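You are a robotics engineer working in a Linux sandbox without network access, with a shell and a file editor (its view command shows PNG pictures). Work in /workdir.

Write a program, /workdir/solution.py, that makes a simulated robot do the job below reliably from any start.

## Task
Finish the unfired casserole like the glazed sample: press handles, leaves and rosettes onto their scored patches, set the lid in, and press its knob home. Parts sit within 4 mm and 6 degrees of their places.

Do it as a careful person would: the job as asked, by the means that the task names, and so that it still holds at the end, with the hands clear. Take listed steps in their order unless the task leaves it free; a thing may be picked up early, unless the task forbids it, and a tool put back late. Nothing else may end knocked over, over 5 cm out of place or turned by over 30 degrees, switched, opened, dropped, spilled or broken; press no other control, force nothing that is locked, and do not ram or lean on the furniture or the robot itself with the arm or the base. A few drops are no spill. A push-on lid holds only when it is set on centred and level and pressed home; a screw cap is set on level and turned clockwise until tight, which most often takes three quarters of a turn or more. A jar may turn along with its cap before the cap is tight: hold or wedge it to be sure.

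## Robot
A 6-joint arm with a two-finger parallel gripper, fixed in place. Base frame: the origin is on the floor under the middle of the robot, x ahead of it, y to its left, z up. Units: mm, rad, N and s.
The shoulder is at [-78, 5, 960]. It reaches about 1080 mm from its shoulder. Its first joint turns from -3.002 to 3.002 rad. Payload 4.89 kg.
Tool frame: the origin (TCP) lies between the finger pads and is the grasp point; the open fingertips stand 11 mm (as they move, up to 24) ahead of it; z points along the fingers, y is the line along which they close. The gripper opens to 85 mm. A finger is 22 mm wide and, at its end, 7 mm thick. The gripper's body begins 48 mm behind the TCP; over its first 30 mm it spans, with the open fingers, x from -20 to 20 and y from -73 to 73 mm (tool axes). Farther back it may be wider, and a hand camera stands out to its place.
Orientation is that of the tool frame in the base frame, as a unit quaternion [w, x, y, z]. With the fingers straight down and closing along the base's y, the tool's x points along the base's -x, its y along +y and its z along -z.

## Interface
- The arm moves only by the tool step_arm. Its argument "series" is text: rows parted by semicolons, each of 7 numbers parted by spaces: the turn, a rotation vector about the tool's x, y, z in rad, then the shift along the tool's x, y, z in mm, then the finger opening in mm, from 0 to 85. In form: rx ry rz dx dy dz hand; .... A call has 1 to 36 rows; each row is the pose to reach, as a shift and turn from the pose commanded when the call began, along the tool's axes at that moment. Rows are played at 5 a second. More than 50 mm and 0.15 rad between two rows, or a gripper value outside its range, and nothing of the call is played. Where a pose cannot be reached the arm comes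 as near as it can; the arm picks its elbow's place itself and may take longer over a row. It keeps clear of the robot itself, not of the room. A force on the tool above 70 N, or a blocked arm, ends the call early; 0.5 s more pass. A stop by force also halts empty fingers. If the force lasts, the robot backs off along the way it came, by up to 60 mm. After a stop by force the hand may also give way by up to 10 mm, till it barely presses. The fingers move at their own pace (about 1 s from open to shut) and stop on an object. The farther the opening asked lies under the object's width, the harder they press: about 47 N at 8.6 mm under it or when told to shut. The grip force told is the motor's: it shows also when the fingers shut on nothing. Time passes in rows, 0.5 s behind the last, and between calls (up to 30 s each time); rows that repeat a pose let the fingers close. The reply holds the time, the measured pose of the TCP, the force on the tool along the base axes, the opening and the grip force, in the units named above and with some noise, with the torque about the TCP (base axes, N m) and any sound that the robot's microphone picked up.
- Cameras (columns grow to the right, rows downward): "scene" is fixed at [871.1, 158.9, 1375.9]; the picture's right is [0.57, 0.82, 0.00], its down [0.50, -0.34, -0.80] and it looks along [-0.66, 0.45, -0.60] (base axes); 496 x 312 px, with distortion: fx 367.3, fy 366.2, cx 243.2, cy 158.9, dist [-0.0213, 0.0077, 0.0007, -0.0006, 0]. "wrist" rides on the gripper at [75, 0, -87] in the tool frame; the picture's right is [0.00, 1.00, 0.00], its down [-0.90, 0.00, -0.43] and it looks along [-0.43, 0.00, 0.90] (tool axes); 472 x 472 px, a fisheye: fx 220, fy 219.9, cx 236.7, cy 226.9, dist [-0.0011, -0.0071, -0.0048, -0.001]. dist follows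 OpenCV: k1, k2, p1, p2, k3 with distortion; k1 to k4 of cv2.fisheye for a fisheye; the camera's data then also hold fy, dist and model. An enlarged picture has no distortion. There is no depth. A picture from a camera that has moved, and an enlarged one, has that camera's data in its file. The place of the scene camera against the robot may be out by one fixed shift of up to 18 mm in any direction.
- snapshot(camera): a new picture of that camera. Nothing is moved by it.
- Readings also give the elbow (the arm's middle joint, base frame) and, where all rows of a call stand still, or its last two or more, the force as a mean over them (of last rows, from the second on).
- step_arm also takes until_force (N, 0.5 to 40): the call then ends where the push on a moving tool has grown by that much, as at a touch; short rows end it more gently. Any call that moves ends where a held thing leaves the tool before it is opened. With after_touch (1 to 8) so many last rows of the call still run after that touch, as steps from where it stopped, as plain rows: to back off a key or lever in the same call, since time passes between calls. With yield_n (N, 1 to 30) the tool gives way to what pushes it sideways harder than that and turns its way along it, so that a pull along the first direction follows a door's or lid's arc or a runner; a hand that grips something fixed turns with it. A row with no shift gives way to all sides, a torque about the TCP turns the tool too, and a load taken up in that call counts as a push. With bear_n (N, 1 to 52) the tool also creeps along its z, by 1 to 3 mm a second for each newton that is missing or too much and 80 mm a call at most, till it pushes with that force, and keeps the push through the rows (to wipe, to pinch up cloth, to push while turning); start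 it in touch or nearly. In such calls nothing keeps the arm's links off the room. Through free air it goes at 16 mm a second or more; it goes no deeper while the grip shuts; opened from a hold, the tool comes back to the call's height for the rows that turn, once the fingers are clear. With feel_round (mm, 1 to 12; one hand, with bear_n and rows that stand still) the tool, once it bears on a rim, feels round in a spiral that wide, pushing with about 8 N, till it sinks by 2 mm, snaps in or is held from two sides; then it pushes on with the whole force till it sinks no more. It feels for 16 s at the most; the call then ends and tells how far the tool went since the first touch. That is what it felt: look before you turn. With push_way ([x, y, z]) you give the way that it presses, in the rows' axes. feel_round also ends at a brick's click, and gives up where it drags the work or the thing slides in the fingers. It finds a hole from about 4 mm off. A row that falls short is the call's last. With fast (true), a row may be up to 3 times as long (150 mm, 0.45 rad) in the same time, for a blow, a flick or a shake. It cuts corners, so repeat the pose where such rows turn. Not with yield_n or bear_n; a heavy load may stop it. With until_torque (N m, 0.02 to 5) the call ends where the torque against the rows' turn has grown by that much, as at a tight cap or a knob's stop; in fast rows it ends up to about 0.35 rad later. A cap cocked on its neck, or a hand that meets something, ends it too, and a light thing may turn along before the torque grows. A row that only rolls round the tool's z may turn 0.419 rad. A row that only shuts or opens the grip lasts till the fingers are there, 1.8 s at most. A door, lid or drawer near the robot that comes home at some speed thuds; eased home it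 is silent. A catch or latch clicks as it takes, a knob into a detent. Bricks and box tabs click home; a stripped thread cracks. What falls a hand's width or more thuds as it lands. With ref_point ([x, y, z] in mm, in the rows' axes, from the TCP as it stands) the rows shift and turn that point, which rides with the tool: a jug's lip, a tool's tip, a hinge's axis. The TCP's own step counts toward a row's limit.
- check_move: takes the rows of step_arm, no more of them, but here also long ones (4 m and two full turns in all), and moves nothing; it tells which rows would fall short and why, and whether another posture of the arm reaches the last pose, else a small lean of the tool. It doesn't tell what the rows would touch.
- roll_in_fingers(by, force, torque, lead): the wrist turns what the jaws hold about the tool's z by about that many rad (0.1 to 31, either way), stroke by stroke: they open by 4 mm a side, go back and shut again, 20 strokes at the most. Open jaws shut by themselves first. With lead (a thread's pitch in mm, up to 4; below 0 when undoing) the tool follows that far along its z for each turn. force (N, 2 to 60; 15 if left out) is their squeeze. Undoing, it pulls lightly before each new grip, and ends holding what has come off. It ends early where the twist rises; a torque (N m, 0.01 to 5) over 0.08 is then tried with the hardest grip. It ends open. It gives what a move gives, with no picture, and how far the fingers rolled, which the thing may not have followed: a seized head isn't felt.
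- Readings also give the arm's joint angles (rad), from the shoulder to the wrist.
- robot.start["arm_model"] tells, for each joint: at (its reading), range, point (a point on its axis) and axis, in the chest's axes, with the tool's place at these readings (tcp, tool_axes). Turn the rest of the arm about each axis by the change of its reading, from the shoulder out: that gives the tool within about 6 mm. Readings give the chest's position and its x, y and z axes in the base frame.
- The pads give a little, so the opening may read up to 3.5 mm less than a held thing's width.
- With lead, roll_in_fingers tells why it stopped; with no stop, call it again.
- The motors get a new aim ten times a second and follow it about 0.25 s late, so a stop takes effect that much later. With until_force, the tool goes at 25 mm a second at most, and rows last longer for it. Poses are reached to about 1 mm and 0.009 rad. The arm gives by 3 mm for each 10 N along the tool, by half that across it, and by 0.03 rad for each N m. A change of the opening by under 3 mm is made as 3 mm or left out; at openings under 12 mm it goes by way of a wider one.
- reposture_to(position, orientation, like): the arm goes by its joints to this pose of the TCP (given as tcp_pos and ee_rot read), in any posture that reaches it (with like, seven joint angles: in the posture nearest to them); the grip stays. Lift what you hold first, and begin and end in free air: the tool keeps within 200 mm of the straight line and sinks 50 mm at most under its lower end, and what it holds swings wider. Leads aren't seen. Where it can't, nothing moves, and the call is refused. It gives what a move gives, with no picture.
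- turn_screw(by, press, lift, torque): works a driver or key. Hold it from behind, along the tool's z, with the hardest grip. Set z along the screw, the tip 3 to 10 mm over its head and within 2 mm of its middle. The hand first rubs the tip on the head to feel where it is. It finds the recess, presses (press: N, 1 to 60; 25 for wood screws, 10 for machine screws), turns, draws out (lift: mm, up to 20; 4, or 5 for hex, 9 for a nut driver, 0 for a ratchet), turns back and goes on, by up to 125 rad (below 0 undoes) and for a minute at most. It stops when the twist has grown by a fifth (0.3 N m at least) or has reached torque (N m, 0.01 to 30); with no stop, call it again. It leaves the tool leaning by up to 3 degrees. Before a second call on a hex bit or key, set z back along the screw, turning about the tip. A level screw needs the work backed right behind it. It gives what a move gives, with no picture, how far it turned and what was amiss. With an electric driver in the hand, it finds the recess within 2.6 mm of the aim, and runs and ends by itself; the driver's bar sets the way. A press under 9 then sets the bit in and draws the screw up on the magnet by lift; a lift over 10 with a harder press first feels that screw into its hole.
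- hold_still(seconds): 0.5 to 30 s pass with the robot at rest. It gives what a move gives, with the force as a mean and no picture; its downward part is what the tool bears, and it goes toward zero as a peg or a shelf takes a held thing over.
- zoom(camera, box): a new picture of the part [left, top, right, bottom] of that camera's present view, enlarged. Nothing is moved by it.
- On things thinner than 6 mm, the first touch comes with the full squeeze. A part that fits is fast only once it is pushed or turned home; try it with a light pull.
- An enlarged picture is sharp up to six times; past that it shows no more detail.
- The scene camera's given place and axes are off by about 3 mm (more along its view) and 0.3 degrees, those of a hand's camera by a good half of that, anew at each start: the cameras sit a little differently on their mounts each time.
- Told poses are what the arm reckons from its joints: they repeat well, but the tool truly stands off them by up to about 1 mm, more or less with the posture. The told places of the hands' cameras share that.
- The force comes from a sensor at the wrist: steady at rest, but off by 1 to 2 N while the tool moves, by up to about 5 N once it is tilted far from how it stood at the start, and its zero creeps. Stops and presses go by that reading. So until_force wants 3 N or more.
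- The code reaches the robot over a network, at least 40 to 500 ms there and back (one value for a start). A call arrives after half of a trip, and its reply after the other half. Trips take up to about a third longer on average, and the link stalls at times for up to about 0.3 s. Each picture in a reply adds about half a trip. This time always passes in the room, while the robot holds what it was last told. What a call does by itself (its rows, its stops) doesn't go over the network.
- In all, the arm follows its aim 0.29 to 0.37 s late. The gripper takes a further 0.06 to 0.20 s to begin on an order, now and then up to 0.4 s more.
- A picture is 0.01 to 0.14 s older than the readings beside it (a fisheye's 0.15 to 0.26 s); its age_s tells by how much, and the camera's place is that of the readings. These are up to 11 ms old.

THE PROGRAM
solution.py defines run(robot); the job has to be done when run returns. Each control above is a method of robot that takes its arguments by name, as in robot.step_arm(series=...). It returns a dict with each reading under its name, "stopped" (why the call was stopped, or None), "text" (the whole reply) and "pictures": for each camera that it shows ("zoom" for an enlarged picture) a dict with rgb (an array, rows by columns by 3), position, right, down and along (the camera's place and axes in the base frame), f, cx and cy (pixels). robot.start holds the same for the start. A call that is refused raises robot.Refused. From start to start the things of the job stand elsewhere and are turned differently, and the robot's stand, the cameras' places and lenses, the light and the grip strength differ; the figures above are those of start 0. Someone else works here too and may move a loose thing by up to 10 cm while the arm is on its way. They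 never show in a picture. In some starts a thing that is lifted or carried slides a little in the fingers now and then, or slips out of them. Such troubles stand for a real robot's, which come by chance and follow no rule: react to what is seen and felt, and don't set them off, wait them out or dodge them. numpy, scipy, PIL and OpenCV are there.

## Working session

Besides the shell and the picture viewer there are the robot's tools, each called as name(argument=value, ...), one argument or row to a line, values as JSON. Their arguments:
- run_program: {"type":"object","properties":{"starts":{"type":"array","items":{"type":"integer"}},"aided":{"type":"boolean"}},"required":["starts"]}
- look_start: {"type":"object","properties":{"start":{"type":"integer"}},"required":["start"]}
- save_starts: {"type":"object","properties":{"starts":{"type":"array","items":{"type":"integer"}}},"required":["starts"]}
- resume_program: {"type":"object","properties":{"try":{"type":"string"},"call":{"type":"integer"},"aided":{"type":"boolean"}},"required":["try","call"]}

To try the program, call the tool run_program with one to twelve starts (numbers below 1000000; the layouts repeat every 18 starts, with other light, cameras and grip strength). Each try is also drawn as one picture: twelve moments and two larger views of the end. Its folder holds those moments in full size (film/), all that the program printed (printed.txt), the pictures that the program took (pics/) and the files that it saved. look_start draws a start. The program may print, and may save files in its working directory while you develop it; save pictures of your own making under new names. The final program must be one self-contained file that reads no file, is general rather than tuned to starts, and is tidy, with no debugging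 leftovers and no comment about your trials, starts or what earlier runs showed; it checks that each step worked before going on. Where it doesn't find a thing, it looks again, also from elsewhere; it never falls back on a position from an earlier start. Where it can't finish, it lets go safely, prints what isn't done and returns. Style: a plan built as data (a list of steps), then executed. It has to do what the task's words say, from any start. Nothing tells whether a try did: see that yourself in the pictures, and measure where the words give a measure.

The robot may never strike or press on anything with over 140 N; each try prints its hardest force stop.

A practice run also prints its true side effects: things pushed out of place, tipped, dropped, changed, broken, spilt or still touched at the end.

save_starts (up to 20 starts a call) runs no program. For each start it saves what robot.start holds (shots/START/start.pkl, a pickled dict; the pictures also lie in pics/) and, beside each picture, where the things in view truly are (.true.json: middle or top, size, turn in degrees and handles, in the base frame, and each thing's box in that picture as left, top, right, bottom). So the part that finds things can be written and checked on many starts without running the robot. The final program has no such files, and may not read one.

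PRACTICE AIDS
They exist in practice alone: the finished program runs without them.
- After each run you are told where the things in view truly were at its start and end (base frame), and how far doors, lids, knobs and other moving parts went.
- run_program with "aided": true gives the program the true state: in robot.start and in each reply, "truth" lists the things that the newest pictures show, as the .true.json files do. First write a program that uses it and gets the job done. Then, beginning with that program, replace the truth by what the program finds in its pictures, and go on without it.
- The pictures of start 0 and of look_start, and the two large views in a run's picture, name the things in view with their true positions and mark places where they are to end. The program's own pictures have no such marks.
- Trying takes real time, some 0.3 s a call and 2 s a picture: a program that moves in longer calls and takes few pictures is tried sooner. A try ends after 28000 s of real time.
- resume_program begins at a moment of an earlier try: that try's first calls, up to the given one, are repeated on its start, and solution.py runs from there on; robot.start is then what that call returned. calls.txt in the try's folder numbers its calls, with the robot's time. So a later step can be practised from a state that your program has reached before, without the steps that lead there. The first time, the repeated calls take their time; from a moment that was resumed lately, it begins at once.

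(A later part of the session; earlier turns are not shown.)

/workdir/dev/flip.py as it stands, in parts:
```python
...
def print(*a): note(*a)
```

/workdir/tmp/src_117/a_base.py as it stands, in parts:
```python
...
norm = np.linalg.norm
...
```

```bash
cd /workdir; cat > tmp/judge.py <<'EOF'
# judge.py: lines "start: x y z yaw ..." for 2 handles, 2 leaves, 2 rosettes, lid, knob, pot
import sys,numpy as np
c=np.cos(np.radians(46))
for line in sys.stdin:
    if not line.strip(): continue
    s,rest=line.split(':'); v=np.array(rest.replace(',',' ').split(),float).reshape(9,4); pot=v[8]; d=[];a=[]
    for i,(r,z,deg,per) in enumerate([(98.3,40.7,90,180)]*2+[(90.3,33.1,54,180)]*2+[(90.3,33.1,18,45)]*2):
        best=min(((np.linalg.norm(v[i,:3]-pot[:3]-(r*np.cos(b),r*np.sin(b),z)),b) for b in np.radians(pot[3]-90+np.array([deg,-deg]))))
        y=np.radians(v[i,3]-90)-best[1]; own=np.degrees(np.arctan2(np.sin(y)/c,np.cos(y)))
        d.append(best[0]); a.append(abs((own+per/2)%per-per/2))
    d+=[np.linalg.norm(v[6,:3]-pot[:3]-(0,0,70)),np.linalg.norm(v[7,:3]-v[6,:3]-(0,0,20))]
    print(s,'worst %.1f mm %.1f deg'%(max(d),max(a)),'OK' if max(d)<4 and max(a)<6 else 'BAD')
EOF
python tmp/judge.py <<'EOF'
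120: 277 639 844 45 414 498 844 44 256 581 836 -99 359 479 836 9 304 487 836 63 264 527 836 27 345 567 873 0 345 567 893 0 345 568 803 -45
121: 311 603 843 45 174 744 844 45 153 687 836 -99 256 584 836 -171 161 633 836 27 202 593 836 64 242 674 873 0 242 674 893 0 242 674 803 -45
122: 240 674 844 45 380 537 844 45 220 619 836 -99 324 517 836 10 229 563 835 28 269 524 835 63 309 606 873 0 309 606 893 0 309 606 803 -45
123: 314 744 844 45 453 605 843 46 397 585 836 -171 293 686 836 81 301 631 835 28 342 593 836 64 383 673 873 0 383 673 893 0 382 674 803 -45
124: 171 745 843 45 310 606 843 45 255 587 836 -171 151 689 837 -98 200 595 836 63 160 634 836 28 241 675 873 0 241 675 893 0 240 676 803 -45
125: 412 571 844 46 272 708 843 46 358 551 836 -171 253 652 836 81 303 558 835 119 262 598 836 28 343 639 873 0 343 639 893 0 342 640 803 -44
126: 453 605 844 45 315 744 844 45 294 688 836 -98 397 585 837 -171 343 593 836 63 303 632 836 -28 383 673 873 0 383 673 893 0 383 674 803 -45
127: 201 780 843 44 342 642 844 45 287 622 836 -170 183 724 836 -99 232 630 836 63 191 669 835 28 271 710 873 0 271 710 893 0 272 711 803 -45
128: 311 673 844 -135 451 536 844 45 397 515 836 -170 292 616 836 81 340 524 836 -117 301 562 835 27 381 604 873 0 381 604 893 0 381 604 803 -45
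129: 242 675 843 45 380 536 844 45 222 619 836 -100 324 516 836 9 229 564 835 27 270 523 835 63 311 605 873 0 311 605 893 0 311 605 803 -45
130: 309 672 844 45 449 535 844 45 289 617 836 -98 393 515 837 9 338 523 836 -118 298 562 836 28 378 604 873 0 378 604 893 0 379 604 803 -45
131: 417 569 844 45 280 709 843 45 259 652 836 -99 362 550 836 9 307 558 836 64 268 597 836 27 348 640 873 0 348 640 893 0 348 639 803 -45
EOF
ls runs/118_start128 runs/118_start128/pics | head -70 | tr '\n' ' '; sed -n 40,100p runs/118_start128/calls.txt | tr '\n' ';'
```

```text
120 worst 2.1 mm 1.4 deg OK
121 worst 1.7 mm 0.7 deg OK
122 worst 2.3 mm 1.4 deg OK
123 worst 2.4 mm 1.4 deg OK
124 worst 1.5 mm 1.4 deg OK
125 worst 1.5 mm 1.4 deg OK
126 worst 1.6 mm 1.4 deg OK
127 worst 1.7 mm 1.4 deg OK
128 worst 2.1 mm 1.4 deg OK
129 worst 1.9 mm 1.4 deg OK
130 worst 1.6 mm 1.4 deg OK
131 worst 1.7 mm 0.7 deg OK
runs/118_start128: calls.txt film film.png pics printed.txt solution.py  runs/118_start128/pics: 000_scene.json 000_scene.png 000_wrist.json 000_wrist.png 004_wrist.json 004_wrist.png 007_zoom.json 007_zoom.png 010_zoom.json 010_zoom.png 013_zoom.json 013_zoom.png 016_zoom.json 016_zoom.png 018_zoom.json 018_zoom.png 019_wrist.json 019_wrist.png 023_zoom.json 023_zoom.png 024_zoom.json 024_zoom.png 027_zoom.json 027_zoom.png 029_zoom.json 029_zoom.png 034_zoom.json 034_zoom.png 040_zoom.json 040_zoom.png 041_zoom.json 041_zoom.png 049_zoom.json 049_zoom.png 050_zoom.json 050_zoom.png 053_zoom.json 053_zoom.png 054_zoom.json 054_zoom.png 061_zoom.json 061_zoom.png 062_zoom.json 062_zoom.png 065_zoom.json 065_zoom.png 066_zoom.json 066_zoom.png 069_zoom.json 069_zoom.png 074_zoom.json 074_zoom.png 075_zoom.json 075_zoom.png 077_zoom.json 077_zoom.png 078_zoom.json 078_zoom.png 081_zoom.json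 081_zoom.png 082_zoom.json 40 86.1 s step_arm;41 86.3 s zoom;42 86.7 s zoom;43 88.2 s step_arm;44 90.6 s step_arm;45 92.0 s step_arm;46 98.1 s step_arm;47 98.3 s zoom;48 98.8 s zoom;49 106.8 s step_arm;50 107.0 s zoom;51 107.7 s zoom;52 112.5 s step_arm;53 112.8 s zoom;54 114.6 s step_arm;55 116.6 s step_arm;56 123.0 s step_arm;57 123.3 s zoom;58 123.7 s zoom;59 128.1 s step_arm;60 128.4 s zoom;61 128.8 s zoom;62 136.2 s step_arm;63 136.4 s zoom;64 137.1 s zoom;65 141.9 s step_arm;66 142.2 s zoom;67 145.0 s step_arm;68 145.2 s zoom;69 147.9 s step_arm;70 155.9 s step_arm;71 163.4 s step_arm;72 163.6 s zoom;73 165.1 s step_arm;74 166.5 s step_arm;75 171.4 s step_arm;76 172.9 s step_arm;77 173.1 s zoom;78 173.5 s zoom;79 175.2 s step_arm;80 177.7 s step_arm;81 179.1 s step_arm;82 179.3 s zoom;83 179.8 s zoom;84 181.2 s step_arm;85 183.7 s step_arm;86 185.1 s step_arm;87 191.9 s step_arm;88 192.2 s zoom;89 192.6 s zoom;90 199.2 s step_arm;91 199.4 s zoom;92 199.9 s zoom;93 208.1 s step_arm;94 209.2 s step_arm;95 209.4 s zoom;96 212.2 s step_arm;97 212.4 s zoom;98 215.0 s step_arm;99 223.1 s step_arm;100 226.3 s step_arm;
```

View /workdir/runs/118_start128/film.png

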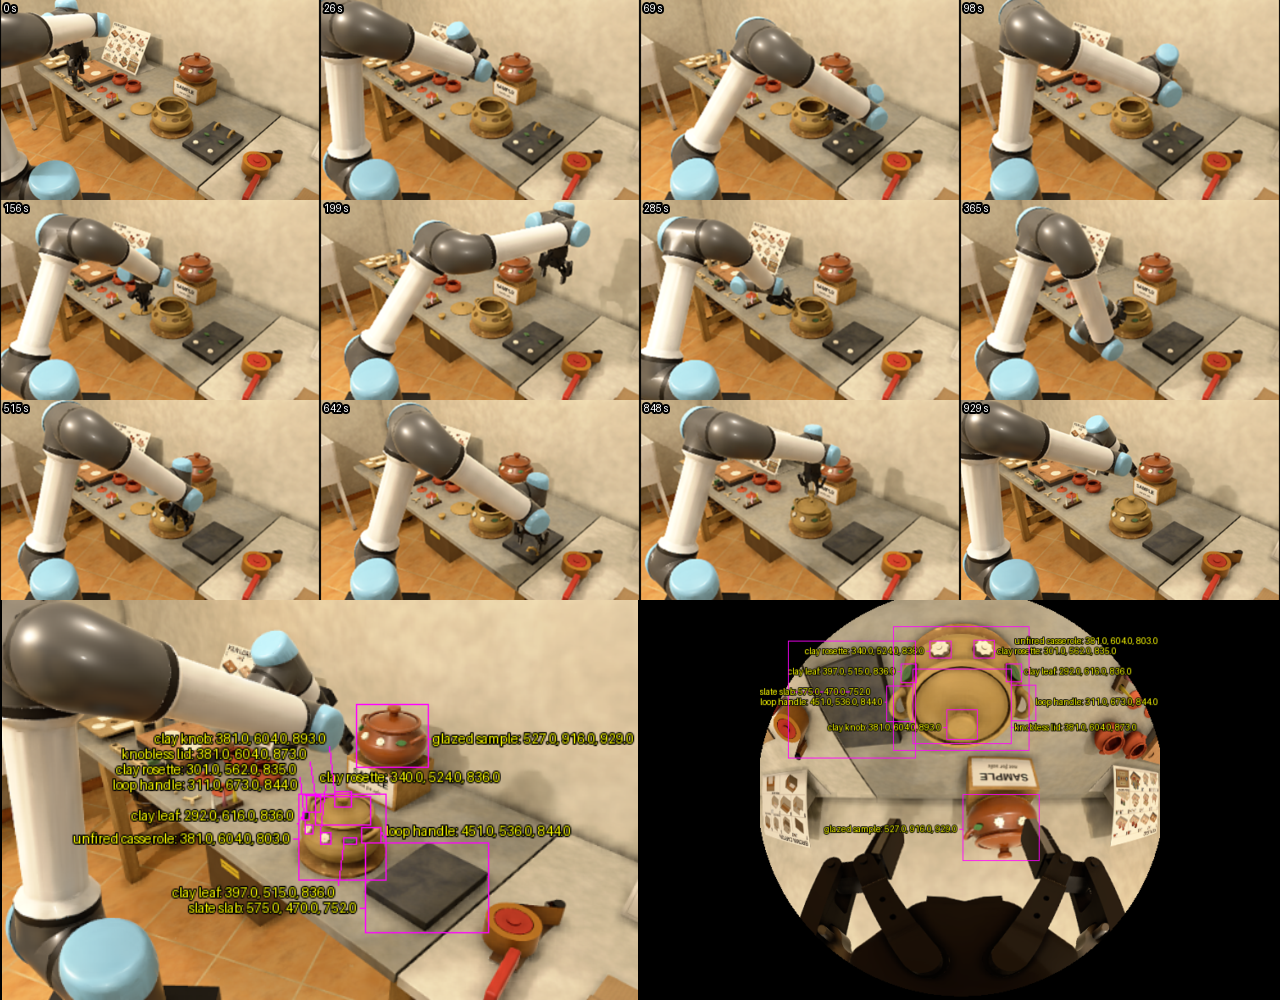

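```bash
cd /workdir; cat > tmp/pp.py <<'EOF'
import sys,glob,json,cv2,numpy as np,re
r=f'/workdir/runs/{sys.argv[1]}'
calls=[l.split() for l in open(r+'/calls.txt')]
pc=[c for c in calls if c[3] in('zoom','snapshot')]
P=sorted(p for p in glob.glob(r+'/pics/*.png') if not p.split('/')[-1].startswith('000'))
t0,t1,nc,sz=map(float,sys.argv[2:6]); nc,sz=int(nc),int(sz)
print(len(pc),len(P))
ims=[]
for c,p in zip(pc,P):
    if t0<=float(c[1])<=t1:
        im=cv2.resize(cv2.imread(p),(sz,sz),interpolation=cv2.INTER_AREA); cv2.putText(im,f'c{c[0]} {c[1]}s',(3,14),0,0.5,(255,255,255),1,cv2.LINE_AA); ims.append(im)
while len(ims)%nc: ims.append(0*ims[0])
cv2.imwrite('/workdir/tmp/m.png',np.vstack([np.hstack(ims[i:i+nc]) for i in range(0,len(ims),nc)]))
EOF
python tmp/pp.py 118_start128 160 420 9 200
```

```text
182 182
```

View /workdir/tmp/m.png

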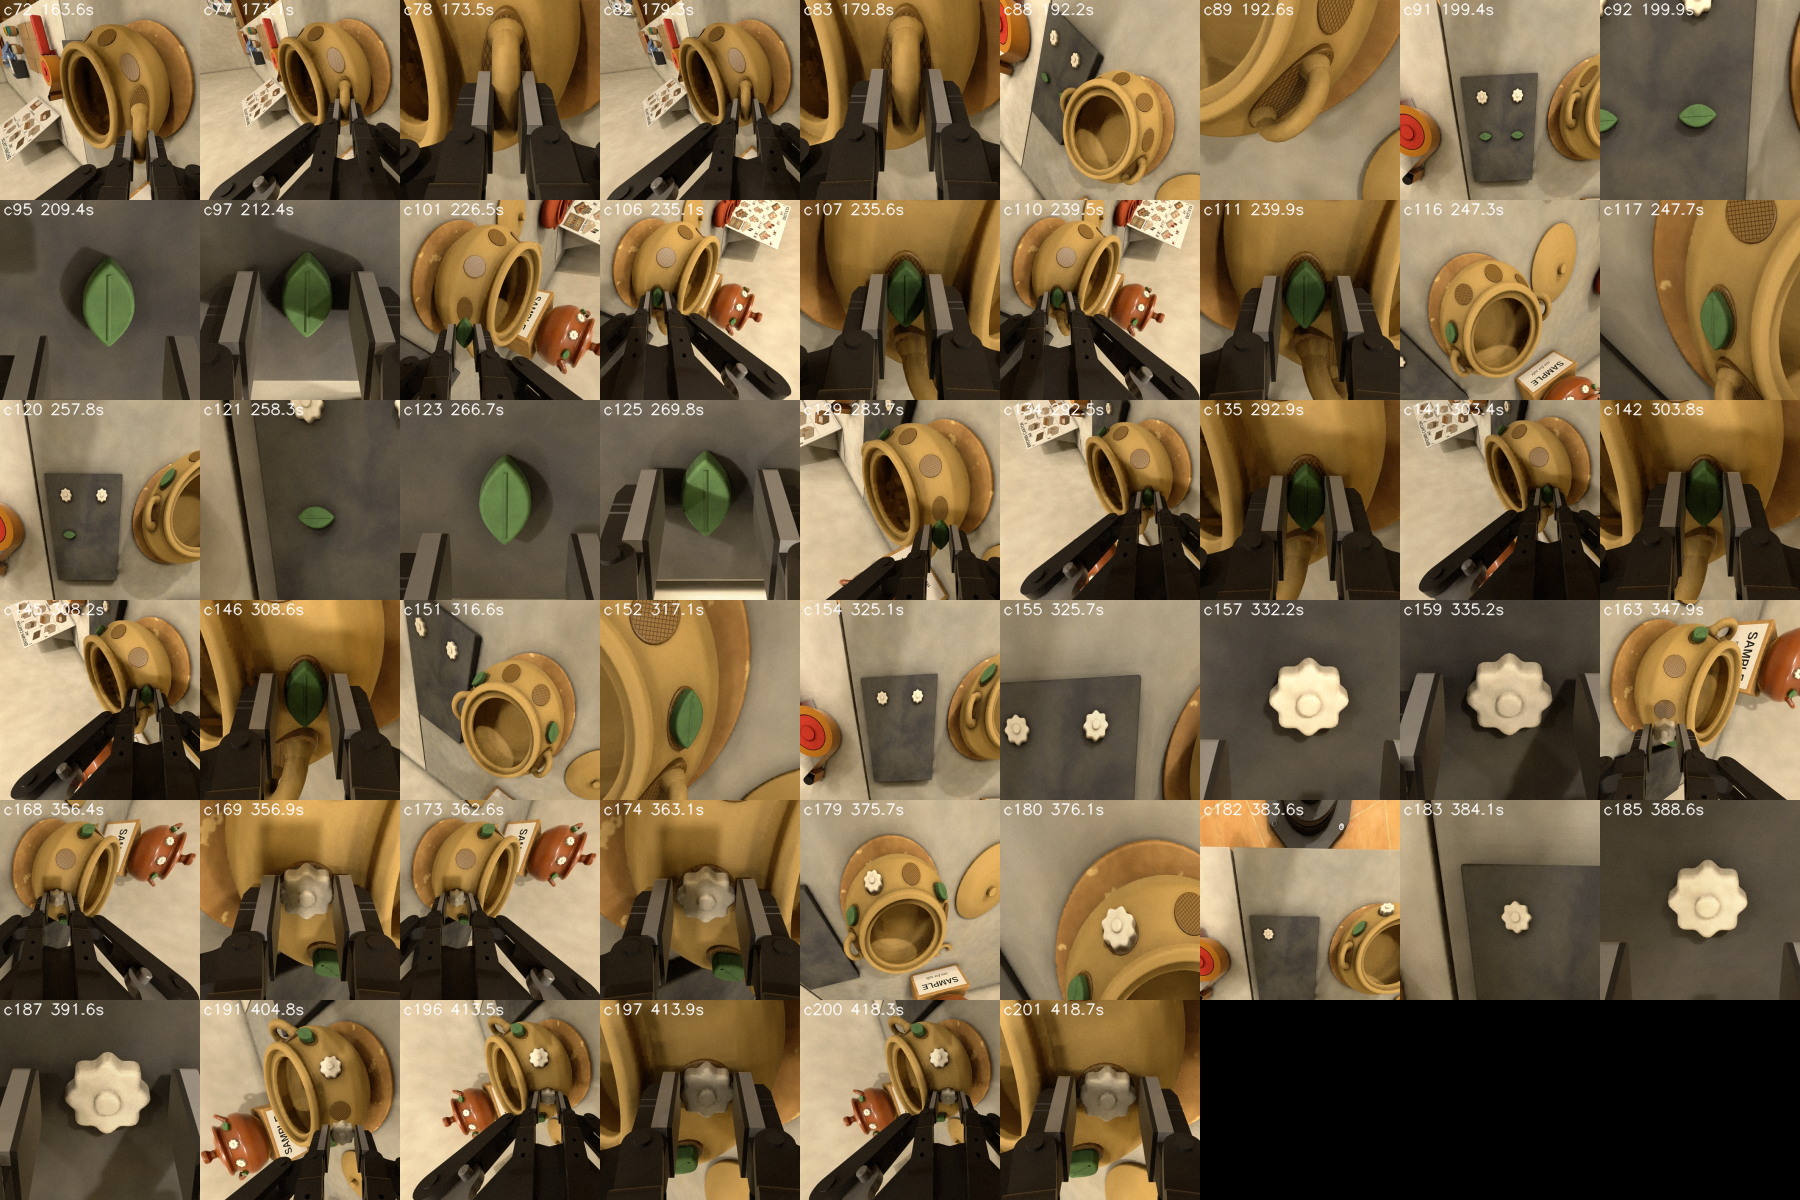

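```bash
cd /workdir; ls . dev; cat x.sh; cat dev/xlib2.py; grep -l "is not on its seat" runs/*/printed.txt | while read f; do echo $f $(grep "is not on its seat" $f | head -2); done | cut -c1-200; grep -il "pull" runs/*/printed.txt | head -20
```

```text
.:
build.sh
d.sh
dev
dn.sh
pics
runs
shots
solution.py
src
start0
tmp
x.sh

dev:
common.py
drop.py
e1.py
e10.py
e11.py
e12.py
e13.py
e14.py
e15.py
e16.py
e17.py
e18.py
e19.py
e2.py
e20.py
e21.py
e22.py
e23.py
e3.py
e4.py
e5.py
e6.py
e7.py
e8.py
e9.py
flip.py
job1.py
job_x.py
lib0.py
lib1.py
s1.py
tail.py
trial.py
trial_last.py
x1.py
x2.py
xlib.py
xlib2.py
y1.py
y2.py
y3.py
y4.py
y5.py
#!/bin/bash
cd /workdir; cat src/a_base.py src/b_shapes.py src/c_sight.py src/d_job.py dev/tail.py dev/xlib2.py > solution.py; echo "$1" >> solution.py
python -c "import runpy; runpy.run_path(\"solution.py\"); print(\"ok\")"
def run(robot):
    """resume anywhere: lift the hand, survey anew, and go on with STEPS"""
    class R:
        def __getattr__(self, k):
            v = getattr(robot, k)
            if k == 'start':
                if not hasattr(R, 's'):
                    R.s = dict(robot.start); R.s['pictures'] = {c: robot.snapshot(camera=c)['pictures'][c] for c in ('scene', 'wrist')}
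                return R.s
            if k == 'Refused': return v
            def call(**kw):
                CALLS[0] += 1; r = v(**kw)
                heard = [l for l in r['text'].split('\n') if 'heard' in l]
                if heard: note('     ', *heard)
                return r
            return call
    try: body(Job(R()))
    except Exception: print(traceback.format_exc()[-900:])
    finally: dump()
def again(j, done, first, last=None, tries=4):
    j.bearings = rad(np.arange(210, 240))
    j.placed = {PLAN[i] for i in done}
    j.begun = list(j.placed) + [PLAN[first]]
    for step in PLAN[first:(last or first) + 1]:
        if not j.finish(step, tries): return print("FAILED", step.text)
def truth(j, word, near=None):
    t = j.robot.snapshot(camera="wrist")["truth"]
    return [(x["centre"], x["yaw"], x["tilt"]) for x in t if word in x["name"] and (near is None or norm(np.array(x["centre"]) - near) < 45)]
def poke(j):
    a = j.arm; (c, yaw, _), = truth(j, "casserole"); j.pot = pose((c[0], c[1], BENCH), UP * rad(yaw - 90))
    for step in PLAN[5:1:-1]:
        S = j.pot @ step.seat; n = S[:3, 2]; dh = unit(n * n[2] - UP); word = step.kind.name
        opts = [frame(S[:3, 3] + dh * (step.kind.width / 2 + 7 + 5) + n * (3.5 + fingertips(0)), -n, s * S[:3, 0]) for s in (1, -1)]
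        T = next(T for T in opts if a.reaches(T, moved(T, 45 * n)))
        a.travel(moved(T, 45 * n), hand=0); before = truth(j, word, S[:3, 3]) + truth(j, "casserole"); a.move(T, step=5); a.still(4); rest = a.force
        seq = []
        for k in range(1, 12):
            a.play([moved(T, -k * dh)] * 3); a.still(4); F = (a.force - rest) @ dh; gone = (T - a.tool)[:3, 3] @ dh; hit = F > 3.5
            seq.append("%.1f:%.1f" % (gone, F))
            if hit: break
        j.eye.zoom(S[:3, 3], 40); _print(*seq, truth(j, word, S[:3, 3]))
        a.move(T, step=2); a.move(moved(T, 45 * n), step=5); after = truth(j, word, S[:3, 3]) + truth(j, "casserole")
        _print(word, hit, "F %.1f gone %.1f" % (F, gone), [np.subtract(t[0][0], t[-1][0]).tolist() for t in (before, after)])
def flip(job, seed=0, i=6):
    job.placed = set(PLAN[:i]); job.begun = list(job.placed)
    job.survey(); arm = job.arm; step = PLAN[i]; job.sought = step.kind
    rng = np.random.default_rng(int(job.pot[0, 3] * 1000) + seed)
    try: hold, seat = job.pick(step)
    except Trouble: job.let_go(); hold, seat = job.pick(step)
    thing = arm.aim @ inv(hold)
    over = at_height(thing, BENCH + 148 + 23 * (i == 7))
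    end = at_height(over, 0); end[:3, 3] = job.pot[:3, 3] + level(bearing(thing[:3, 3] - job.pot[:3, 3])) * rng.uniform(60, 170)
    job.carry(over @ hold, at_height(end, over[2, 3]) @ hold)
    job.leave()
    with suppress(Slipped): arm.still(12, 60)
    job.remember(end[:3, 3]); job.let_go(); job.begun.append(step)
    print(step.text, 'OK' if job.finish(step, 6) else 'FAILED')
runs/062_start18/printed.txt press on the second handle: the handle is not on its seat #90 c219
runs/062_start19/printed.txt set the lid in: the lid is not on its seat #118 c266
runs/079_start42/printed.txt press on the second handle: the handle is not on its seat #85 c198
runs/079_start46/printed.txt press on the second handle: the handle is not on its seat #48 c123
runs/094_start102/printed.txt press on the second handle: the handle is not on its seat #101 c255
runs/117_start93/printed.txt press on the first handle: the handle is not on its seat #86 c205
runs/118_start128/printed.txt press on the second handle: the handle is not on its seat
runs/006_start8/printed.txt
runs/007_start8/printed.txt
runs/008_start8/printed.txt
runs/010_start8/printed.txt
runs/011_start8/printed.txt
runs/015_start16/printed.txt
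runs/016_start16/printed.txt
runs/017_start16/printed.txt
runs/020_start16/printed.txt
runs/026_start16/printed.txt
runs/028_start16/printed.txt
runs/035_start13/printed.txt
runs/036_start13/printed.txt
runs/039_start1/printed.txt
runs/040_start0/printed.txt
runs/040_start10/printed.txt
runs/040_start14/printed.txt
runs/040_start16/printed.txt
runs/040_start5/printed.txt
```

```bash
cd /workdir; for r in 006_start8 007_start8 008_start8 010_start8 011_start8 015_start16 016_start16 017_start16 020_start16; do echo "== $r"; wc -l < runs/$r/printed.txt; grep -i -B3 -A2 "pull" runs/$r/printed.txt | head -14 | cut -c1-170; done
```

```text
== 006_start8
123
    TRUE {'centre': [382.0, 608.0, 843.0], 'size': [58.0, 16.0, 33.0], 'yaw': 45.0, 'tilt': 46, 'foot_top_z': [825.0, 860.0]}
    TRUE {'centre': [545.0, 518.0, 780.0], 'size': [58.0, 16.0, 33.0], 'yaw': 44.0, 'tilt': 0, 'foot_top_z': [764.0, 796.0]}
bear 1 -17.73 t: 41.1 | tcp_pos: [387.0, 604.5, 848.5] | force: [0.5, -1.0, 0.8] | mean force: [-0.28, -0.82, 0.46] | wrist_torque: [-0.01, -0.12, -0.16] | grip_width: 10
pull -17.85 t: 42.7 | tcp_pos: [387.2, 604.8, 848.4] | force: [-0.2, -0.7, 0.2] | mean force: [-0.03, -0.62, 0.26] | wrist_torque: [0.01, -0.1, -0.14] | grip_width: 10.8 
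pull -16.45 t: 44.3 | tcp_pos: [388.1, 604.3, 849.4] | force: [-0.4, 0.0, 0.1] | mean force: [-0.43, -0.17, 0.05] | wrist_torque: [-0.05, -0.11, -0.11] | grip_width: 10.8
t: 47.9 | tcp_pos: [386.9, 605.6, 848.0] | force: [1.2, -2.1, 0.5] | mean force: [1.04, -2.05, 0.69] | wrist_torque: [0.01, -0.03, -0.07] | grip_width: 18.0 | finger_forc
go [425.9 564.1 902.3] err [-0.1 -0.8 -0.5] rot [0. 0. 0.] F [-0.9, -0.3, -0.5] w 18.0 0.0 stop None []
--
    TRUE {'centre': [377.0, 581.0, 749.0], 'size': [58.0, 16.0, 33.0], 'yaw': 20.0, 'tilt': 113, 'foot_top_z': [731.0, 767.0]}
    TRUE {'centre': [242.0, 749.0, 846.0], 'size': [58.0, 16.0, 33.0], 'yaw': 45.0, 'tilt': 42, 'foot_top_z': [828.0, 864.0]}
bear 1 5.6 t: 81.7 | tcp_pos: [230.6, 759.4, 862.9] | force: [-2.2, 3.6, -0.8] | mean force: [-1.74, 2.57, -0.08] | wrist_torque: [-0.05, 0.19, -0.07] | grip_width: 11.3 
pull 6.27 t: 83.3 | tcp_pos: [229.9, 759.9, 863.0] | force: [-2.8, 4.8, -2.0] | mean force: [-2.92, 4.04, -0.69] | wrist_torque: [-0.1, 0.09, 0.01] | grip_width: 11.3 | f
pull 6.16 t: 84.9 | tcp_pos: [231.0, 759.5, 863.9] | force: [0.9, 0.5, -1.8] | mean force: [0.54, 0.85, -1.41] | wrist_torque: [-0.13, 0.1, -0.06] | grip_width: 11.3 | fi
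t: 89.0 | tcp_pos: [229.9, 760.0, 863.4] | force: [1.5, 0.5, -1.4] | mean force: [1.42, 0.88, -1.51] | wrist_torque: [-0.13, 0.17, -0.11] | grip_width: 18.0 | finger_forc
== 007_start8
141
touch t 23.0 pos [ 0.4 -0.3 -0. ] F [-1.2  0.8 -0.3] 16.8 stopped in row 12: the force on the tool changed by as much as was asked; the commanded pose now lies on the row
bear 2 t 26.8 pos [ 0.4 -0.3 -0. ] F [-1.1  0.8  0.1] 16.8 
  held t 28.6 pos [ 0.4 -0.3 -0. ] F [-1.1  0.8  0.1] 16.8 
  pull t 30.2 pos [ 0.4 -0.3 -0. ] F [-1.1  0.8  0.1] 16.8 
  pull t 31.8 pos [-0.1 -0.5 -1.8] F [-0.6  0.2  0.3] 16.8 
  pull t 33.5 pos [ 0.3 -0.4 -3.1] F [-0.7  0.2  0.6] 16.8 
  pull t 35.1 pos [ 0.3  0.3 -3.8] F [-0.6  0.5  0.4] 16.8 
  pull t 36.7 pos [-0.2 -0.4 -5.6] F [-0.3 -0.2  0.3] 16.8 
    TRUE {'centre': [330.0, 582.0, 839.0], 'yaw': 9.0, 'tilt': 45, 'foot_top_z': [830.0, 848.0]}
    TRUE {'centre': [315.0, 675.0, 803.0], 'yaw': -45.0, 'tilt': 0, 'foot_top_z': [740.0, 866.0]}
--
touch t 40.6 pos [ 0.2 -0.2 -0.1] F [ 0.6  0.5 -0. ] 16.8 stopped in row 15: the force on the tool changed by as much as was asked; the commanded pose now lies on the row
bear 4 t 44.4 pos [ 0.  -0.4  0.3] F [ 0.6 -1.  -1.9] 16.8 
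  held t 46.2 pos [-0.3 -0.4  0.5] F [ 0.7 -2.3 -2. ] 16.8 
== 008_start8
91
push t 37.1 pos [ 0.3 -1.6  6.6] F [ 1.  -0.6 -6. ] hv [4.7 3.8] 16.8 37.5 
    TRUE {'centre': [328.0, 587.0, 832.0], 'yaw': 9.0, 'tilt': 46, 'foot_top_z': [823.0, 841.0]}
    TRUE {'centre': [315.0, 678.0, 802.0], 'yaw': -45.0, 'tilt': 1, 'foot_top_z': [738.0, 867.0]}
pull t 39.0 pos [ 0.3 -1.6  6.6] F [ 0.4 -0.2 -1.2] hv [1.  0.7] 16.8 37.9 
pull t 40.6 pos [ 0.3 -1.6  6.4] F [ 0.6 -0.1 -0.1] hv [0.2 0. ] 16.8 38.0 
pull t 42.2 pos [ 0.3 -0.8  5.8] F [-0.   0.   0.1] hv [-0.1 -0.1] 16.8 37.2 
pull t 43.9 pos [-0.3 -0.9  3.9] F [0.3 0.  0.9] hv [-0.7 -0.7] 16.8 37.5 
pull t 45.5 pos [-0.3 -0.4  3.2] F [-0.3  0.   0.7] hv [-0.5 -0.4] 16.8 37.9 
pull t 47.1 pos [ 0.1 -0.1  1.9] F [-0.1 -0.4  1.3] hv [-0.6 -1.2] 16.8 38.1 
pull t 48.7 pos [-0.3 -0.1  1.2] F [ 0.1 -0.5  1.2] hv [-0.4 -1.2] 16.8 37.4 
pull t 50.3 pos [ 0.   0.2 -0. ] F [ 0.3 -0.8  1.1] hv [-0.2 -1.4] 16.8 37.8 
pull t 51.9 pos [ 0.   0.2 -0. ] F [ 0.2 -0.8  1.1] hv [-0.2 -1.4] 16.8 37.4 
pull t 53.5 pos [-0.4 -0.2 -1.6] F [ 0.2 -0.3  0.9] hv [-0.5 -0.8] 16.8 37.8 
pull t 55.2 pos [ 0.2 -0.2 -3. ] F [ 0.4 -0.1  0.7] hv [-0.5 -0.6] 16.8 37.9 
== 010_start8
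48
touch t 89.5 pos [ 0.  0. -0.] F [0.1 0.4 0. ] hv [-0.3  0.2] 11.3 
push 4 t 90.7 pos [-0.1  0.   0.1] F [ 2.6  1.6 -8. ] hv [4.5 6.8] 11.3 
back t 91.9 pos [-0.1  0.   0.3] F [-0.6  2.1 -4.1] hv [1.4 4.4] 11.3 
  pull t 93.3 pos [ 0.1 -0.4  0.3] F [-0.1  0.7 -1.8] hv [0.7 1.7] 11.3 
  pull t 94.8 pos [ 0.2 -0.6  0.4] F [-0.4 -0.  -0.2] hv [0.1 0.1] 11.3 
  pull t 96.2 pos [ 0.4 -0.6 -0.9] F [-0.4  0.4  0.6] hv [-0.7 -0.1] 11.3 
  pull t 97.6 pos [-0.1 -0.7 -2.4] F [0.1 0.2 0.3] hv [-0.4 -0.1] 11.3 
  pull t 99.0 pos [-0.1  0.2 -2.9] F [0.3 0.3 0.3] hv [-0.4  0. ] 11.3 
    TRUE loop handle [387.0, 610.0, 846.0] 45.0 46
    TRUE clay leaf [338.0, 563.0, 744.0] -151.0 0
--
touch t 102.0 pos [0.  0.2 0.2] F [ 0.2  0.8 -0.2] hv [-0.4  0.8] 11.3 
push 6 t 103.2 pos [-0.2 -0.5  0.8] F [  3.3   7.3 -11.5] hv [ 3.  13.2] 11.3 
back t 104.4 pos [-0.2 -0.8  1.3] F [-0.7  0.7 -2.3] hv [1.1 2.2] 11.3 
== 011_start8
17
held t 151.9 pos [-0.7  0.5 -0.5] F [ -0.1  -1.  -10.1] hv [7.1 7.2] 24.0 
pull t 153.3 pos [-0.2  0.4 -0.9] F [-2.5  0.2 -7.9] hv [3.9 7.3] 24.0 
pull t 154.7 pos [ 0.4  0.7 -1.4] F [ 0.4 -1.4 -7.7] hv [5.7 5.2] 24.0 
pull t 156.1 pos [ 0.7  0.6 -1.7] F [ 0.4  1.  -4.8] hv [3.7 3.1] 24.0 
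pull t 157.6 pos [ 1.2  0.4 -2.2] F [ 1.7  0.4 -6.2] hv [5.5 3.2] 24.0 
pull t 159.0 pos [ 1.4  0.2 -2.4] F [ 1.8  1.4 -2.8] hv [3.3 0.7] 24.0 
pull t 160.4 pos [ 0.7  0.3 -3.4] F [-0.1 -0.5 -0.7] hv [0.4 0.6] 24.0 
pull t 161.8 pos [ 0.7  0.3 -3.4] F [-0.1 -0.4 -0.7] hv [0.4 0.6] 24.0 
pull t 163.2 pos [ 0.9  0.1 -4.8] F [ 0.  -0.4 -0.1] hv [0.1 0.1] 24.0 
pull t 164.7 pos [ 0.2  0.2 -5.6] F [ 0.1 -0.3 -0.1] hv [0.2 0. ] 24.0 
pull t 166.1 pos [ 0.7  0.2 -7.3] F [ 0.3 -0.3  0. ] hv [ 0.2 -0.2] 24.0 
pull t 167.5 pos [ 0.7  0.2 -7.3] F [ 0.3 -0.3  0.3] hv [ 0.  -0.4] 24.0 
pull t 168.9 pos [ 1.   0.2 -9.1] F [ 0.3 -0.2 -0.3] hv [ 0.4 -0. ] 24.0 
pull t 170.3 pos [ 0.2  0.2 -9.8] F [ 0.1 -0.1 -0.1] hv [0.1 0. ] 24.0 
== 015_start16
13
at t 163.8 pos [ 3.8 -2.9 -3.8] F [0. 0. 0.] 37.6 
grip t 166.1 pos [ 3.3 -3.6 -3.7] F [-1.5 -1.1  0. ] 19.6 
    [251. 675.] rose r90.2 az248.6 z836 y69 t46
pull t 168.1 pos [ 3.3 -3.  -3.2] F [-2.7 -0.3  5.2] 19.6 
pull t 169.8 pos [ 3.1 -1.9 -2.9] F [-3.2  1.7  8.8] 19.6 
pull t 171.6 pos [ 2.6 -0.5 -3. ] F [-4.9  4.8 13. ] 19.6 
pull t 173.3 pos [ 2.  -0.3 -3.6] F [-5.7  6.1 14.7] 19.3 
pull t 175.1 pos [ 2.   1.1 -4.2] F [-6.   7.7 18.2] 18.7 
pull t 176.8 pos [ 2.1  1.1 -5.7] F [-5.6  8.2 19.7] 18.7 
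pull t 178.6 pos [ 2.3  1.1 -7.1] F [-5.6  8.2 19.7] 18.7 
pull t 180.3 pos [ 2.2  1.  -8.4] F [-5.6  8.1 19.8] 18.7 
    [251. 675.] rose r90.2 az248.6 z836 y69 t46
== 016_start16
13
at t 133.3 pos [-0.   1.  -0.5] F [0. 0. 0.] 36.0 
grip t 135.8 pos [ 0.2  0.9 -0.7] F [-0.4 -0.1 -0.2] 23.9 
    [244. 678.] rose r89.9 az242.9 z836 y63 t46
pull t 137.8 pos [ 0.2  0.  -1.3] F [-0.1 -0.3  0.2] 23.9 
pull t 139.5 pos [ 0.3  0.1 -3.2] F [-0.2  0.   0.3] 23.9 
pull t 141.3 pos [-0.5  0.3 -4.6] F [-0.   0.1  0.5] 23.9 
pull t 143.0 pos [-0.4  0.3 -6.5] F [ 0.1 -0.   0.5] 23.9 
pull t 144.8 pos [-0.2  0.3 -7.6] F [-0.   0.1  0.6] 23.9 
pull t 146.5 pos [-0.2  0.1 -9.4] F [-0.1 -0.2  0.6] 23.9 
pull t 148.3 pos [ -0.1   0.  -10.6] F [-0.1 -0.   0.7] 23.9 
pull t 150.0 pos [  0.2   0.3 -12.5] F [ 0.  -0.1  0.8] 23.9 
    [244. 678.] rose r97.9 az242.7 z845 y63 t46
== 017_start16
21
    [247. 686.] rose r89.5 az242.0 z836 y62 t46
    [248. 687.] rose r90.4 az242.3 z836 y62 t46
grip t 161.4 pos [-0.1  0.3 -0.8] F [-0.2 -0.  -0.2] 23.9 
pull t 163.2 pos [-0.1  0.3 -2.2] F [0.3 0.  0. ] 23.9 
pull t 164.9 pos [ 0.  -0.4 -4.9] F [ 0.3 -0.1  0.3] 23.9 
pull t 166.7 pos [ 0.1  0.3 -6.8] F [ 0.1 -0.2  0.3] 23.9 
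pull t 168.4 pos [-0.1  0.3 -8.7] F [ 0.5 -0.3 -0.2] 23.9 
    [248. 687.] rose r96.2 az242.1 z842 y62 t46
== 020_start16
17
PULL [-1.5  0.1 -4.7] [(0.5, [0.4, -0.2, -0.2]), (-0.9, [-0.1, -0.2, 0.5]), (-0.9, [-0.1, -0.2, 0.3]), (-2.2, [0.1, -0.1, 0.1]), (-2.2, [0.0, -0.2, 0.1])]
PULL [-2.4 -0.4 -2.5] [(0.3, [0.3, 0.3, -0.4]), (-0.1, [0.2, 0.1, -0.1]), (-1.7, [0.3, -0.1, -0.1]), (-1.7, [0.3, 0.0, -0.1]), (-3.5, [0.2, -0.0, -0.2])]
PULL [ 0.6 -0.2 -5.6] [(0.7, [1.2, 1.9, -2.3]), (0.1, [-0.1, 0.3, -0.2]), (-1.2, [0.1, 0.1, -0.3]), (-1.4, [0.2, -0.1, -0.3]), (-2.7, [-0.0, -0.1, -0.2])]
{'D': 0.01, 'ratio': 0} touch 0.8 pos [-0.2 -0.8  0.8] F [ 0.1  0.1 -0.4] [-1, -2, -15, 46, 45] -> [-1, 2, -15, 45, 45] [245. 675.] 
{'D': 0.5, 'ratio': 0} touch 0.1 pos [-0.1  0.2  0.1] F [ 0.1 -0.1 -1. ] [-1, 0, -15, 44, 45] -> [-1, 4, -15, 46, 45] [245. 675.] 
```

```bash
cd /workdir; for r in 062_start18 079_start42 079_start46 094_start102 117_start93; do echo "== $r"; grep -n -A5 "^handle at" runs/$r/notes.txt | head -16 | cut -c1-100 | grep -v "found\|--"; done; ls runs | grep -c .; grep -l "poke" runs/*/solution.py | head -0; grep -l "^rosette \(True\|False\)" runs/*/printed.txt
```

```text
== 062_start18
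6:handle at 552.2,565.6,765.0 lean 0.00 10.8 22.5 #9 c20
7-   touch 2.3,-0.4,-0.2,-0.1 proud 0.65 #12 c28
8-   touch 0.7,-0.2,-0.1,-0.8 proud -0.2 #14 c35
9-   force 4.0 #14 c36
10-   eased 0.9,-0.1,-0.1,-0.8 gap 1.5 #16 c39
11-   check 0.6,-0.2,-0.9,0.2 0.78,1.00 #18 c44
13:handle at 609.6,509.6,765.0 lean 10.0 11.3 20.7 #22 c52
14-   touch -0.4,0.6,0.1,-0.1 proud 0.11 #25 c63
15-   force 3.7 #25 c63
16-   eased -0.2,0.7,0.3,-0.5 gap 2.3 #27 c66
17-   check -0.6,0.0,-2.2,-1.3 0.73,1.00 #29 c71
53:handle at 144.3,848.4,740.0 lean 0.00 57.3 20.5 #133 c271
54-press on the second handle: it slipped out of the fingers #133 c272
== 079_start42
6:handle at 406.4,540.1,765.0 lean 0.00 10.8 17.8 #9 c19
7-   touch 1.3,-0.4,0.1,-0.2 proud -4.0 #12 c27
8-   force 3.8 #12 c28
9-   eased 1.3,-0.4,0.1,-0.2 gap 1.2 #14 c31
10-   check -0.5,-0.1,-2.0,0.6 0.73,1.00 #16 c36
12:handle at 345.9,592.2,765.0 lean 10.0 11.1 17.7 #20 c45
13-   touch -0.9,-0.6,0.6,0.4 proud -4.5 #23 c54
14-   force 3.0 #23 c54
15-   eased -0.5,-0.6,0.0,0.3 gap 1.8 #25 c57
16-   check -0.7,-1.3,-2.5,-0.9 0.80,1.00 #27 c62
68:handle at 327.2,522.2,765.0 lean 10.0 11.1 17.2 #191 c378
69-   touch -0.2,-0.5,0.0,1.0 proud 3.7 #194 c387
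70-   force 4.8 #194 c392
== 079_start46
10:handle at 550.7,515.3,765.0 lean 0.00 10.8 18.5 #16 c33
11-   touch 2.6,0.5,-0.1,-0.8 proud -0.7 #19 c41
12-   touch -1.7,0.1,-0.2,1.5 proud -0.9 #21 c48
13-   touch 1.6,-0.1,-0.4,-0.7 proud -1.3 #23 c57
14-   force 4.0 #23 c57
15-   eased 2.4,0.3,0.2,-1.5 gap 1.7 #25 c60
18:handle at 608.0,507.4,765.0 lean 10.0 11.2 21.1 #31 c74
19-   touch -1.9,1.4,0.1,-0.5 proud -2.7 #34 c85
20-   touch -0.5,0.1,-0.2,-0.3 proud -2.6 #36 c92
21-   force 5.4 #36 c93
22-   eased -0.5,-2.0,-0.5,0.1 gap -0.5 #38 c96
23-   touch -0.0,-2.3,-5.9,-0.2 proud -3.0 #40 c104
66:handle at 492.4,458.6,765.0 lean 10.0 11.2 17.2 #275 c483
67-   touch -0.9,0.6,0.0,-0.3 proud -1.4 #278 c492
== 094_start102
6:handle at 552.7,407.1,765.0 lean 0.00 10.8 19.7 #9 c19
7-   touch 1.4,-0.0,-0.2,-0.5 proud 0.29 #12 c27
8-   force 4.2 #12 c28
9-   eased 1.4,-0.1,-0.3,-0.5 gap 1.9 #14 c32
10-   touch 0.7,-0.4,-0.3,-0.2 proud 0.22 #16 c40
11-   force 3.3 #16 c40
15:handle at 497.3,464.7,765.0 lean 0.00 11.2 18.4 #24 c58
16-   touch 0.4,0.3,-0.2,-0.6 proud 0.21 #27 c67
17-   force 2.6 #27 c67
18-   eased 0.5,0.3,-0.2,-0.7 gap 1.6 #29 c71
19-   touch 0.5,0.9,-0.1,0.0 proud 1.3 #31 c79
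20-   force 3.9 #31 c79
90:handle at 474.8,382.4,765.2 lean 0.00 11.2 18.3 #222 c521
91-   touch -0.1,0.8,0.0,-0.2 proud 0.31 #225 c530
== 117_start93
7:handle at 491.2,530.7,765.0 lean 0.00 11.1 25.9 #11 c21
8-   touch 2.7,-0.0,-0.2,-0.3 proud 0.43 #14 c29
9-   touch -0.1,0.0,-0.0,0.3 proud 0.30 #16 c36
10-   force 3.1 #16 c36
11-   eased 0.4,-0.1,-0.6,0.3 gap 1.4 #18 c40
12-   check 0.7,-0.3,-2.2,0.9 0.73,1.00 #20 c46
14:handle at 549.2,475.7,765.0 lean 0.00 10.7 25.1 #24 c55
15-   touch 0.5,0.1,-0.0,-0.3 proud -2.3 #27 c64
16-   force 4.4 #27 c65
17-   eased 0.6,-0.0,-0.0,-0.2 gap 2.6 #29 c69
18-   check 0.2,-0.7,-2.3,-1.0 0.77,1.00 #31 c75
68:handle at 470.6,444.9,765.0 lean 0.00 10.7 27.5 #144 c335
69-   touch 1.1,-0.3,-0.3,0.2 proud 0.34 #147 c343
280
runs/090_start64/printed.txt
runs/091_start64/printed.txt
runs/092_start64/printed.txt
```

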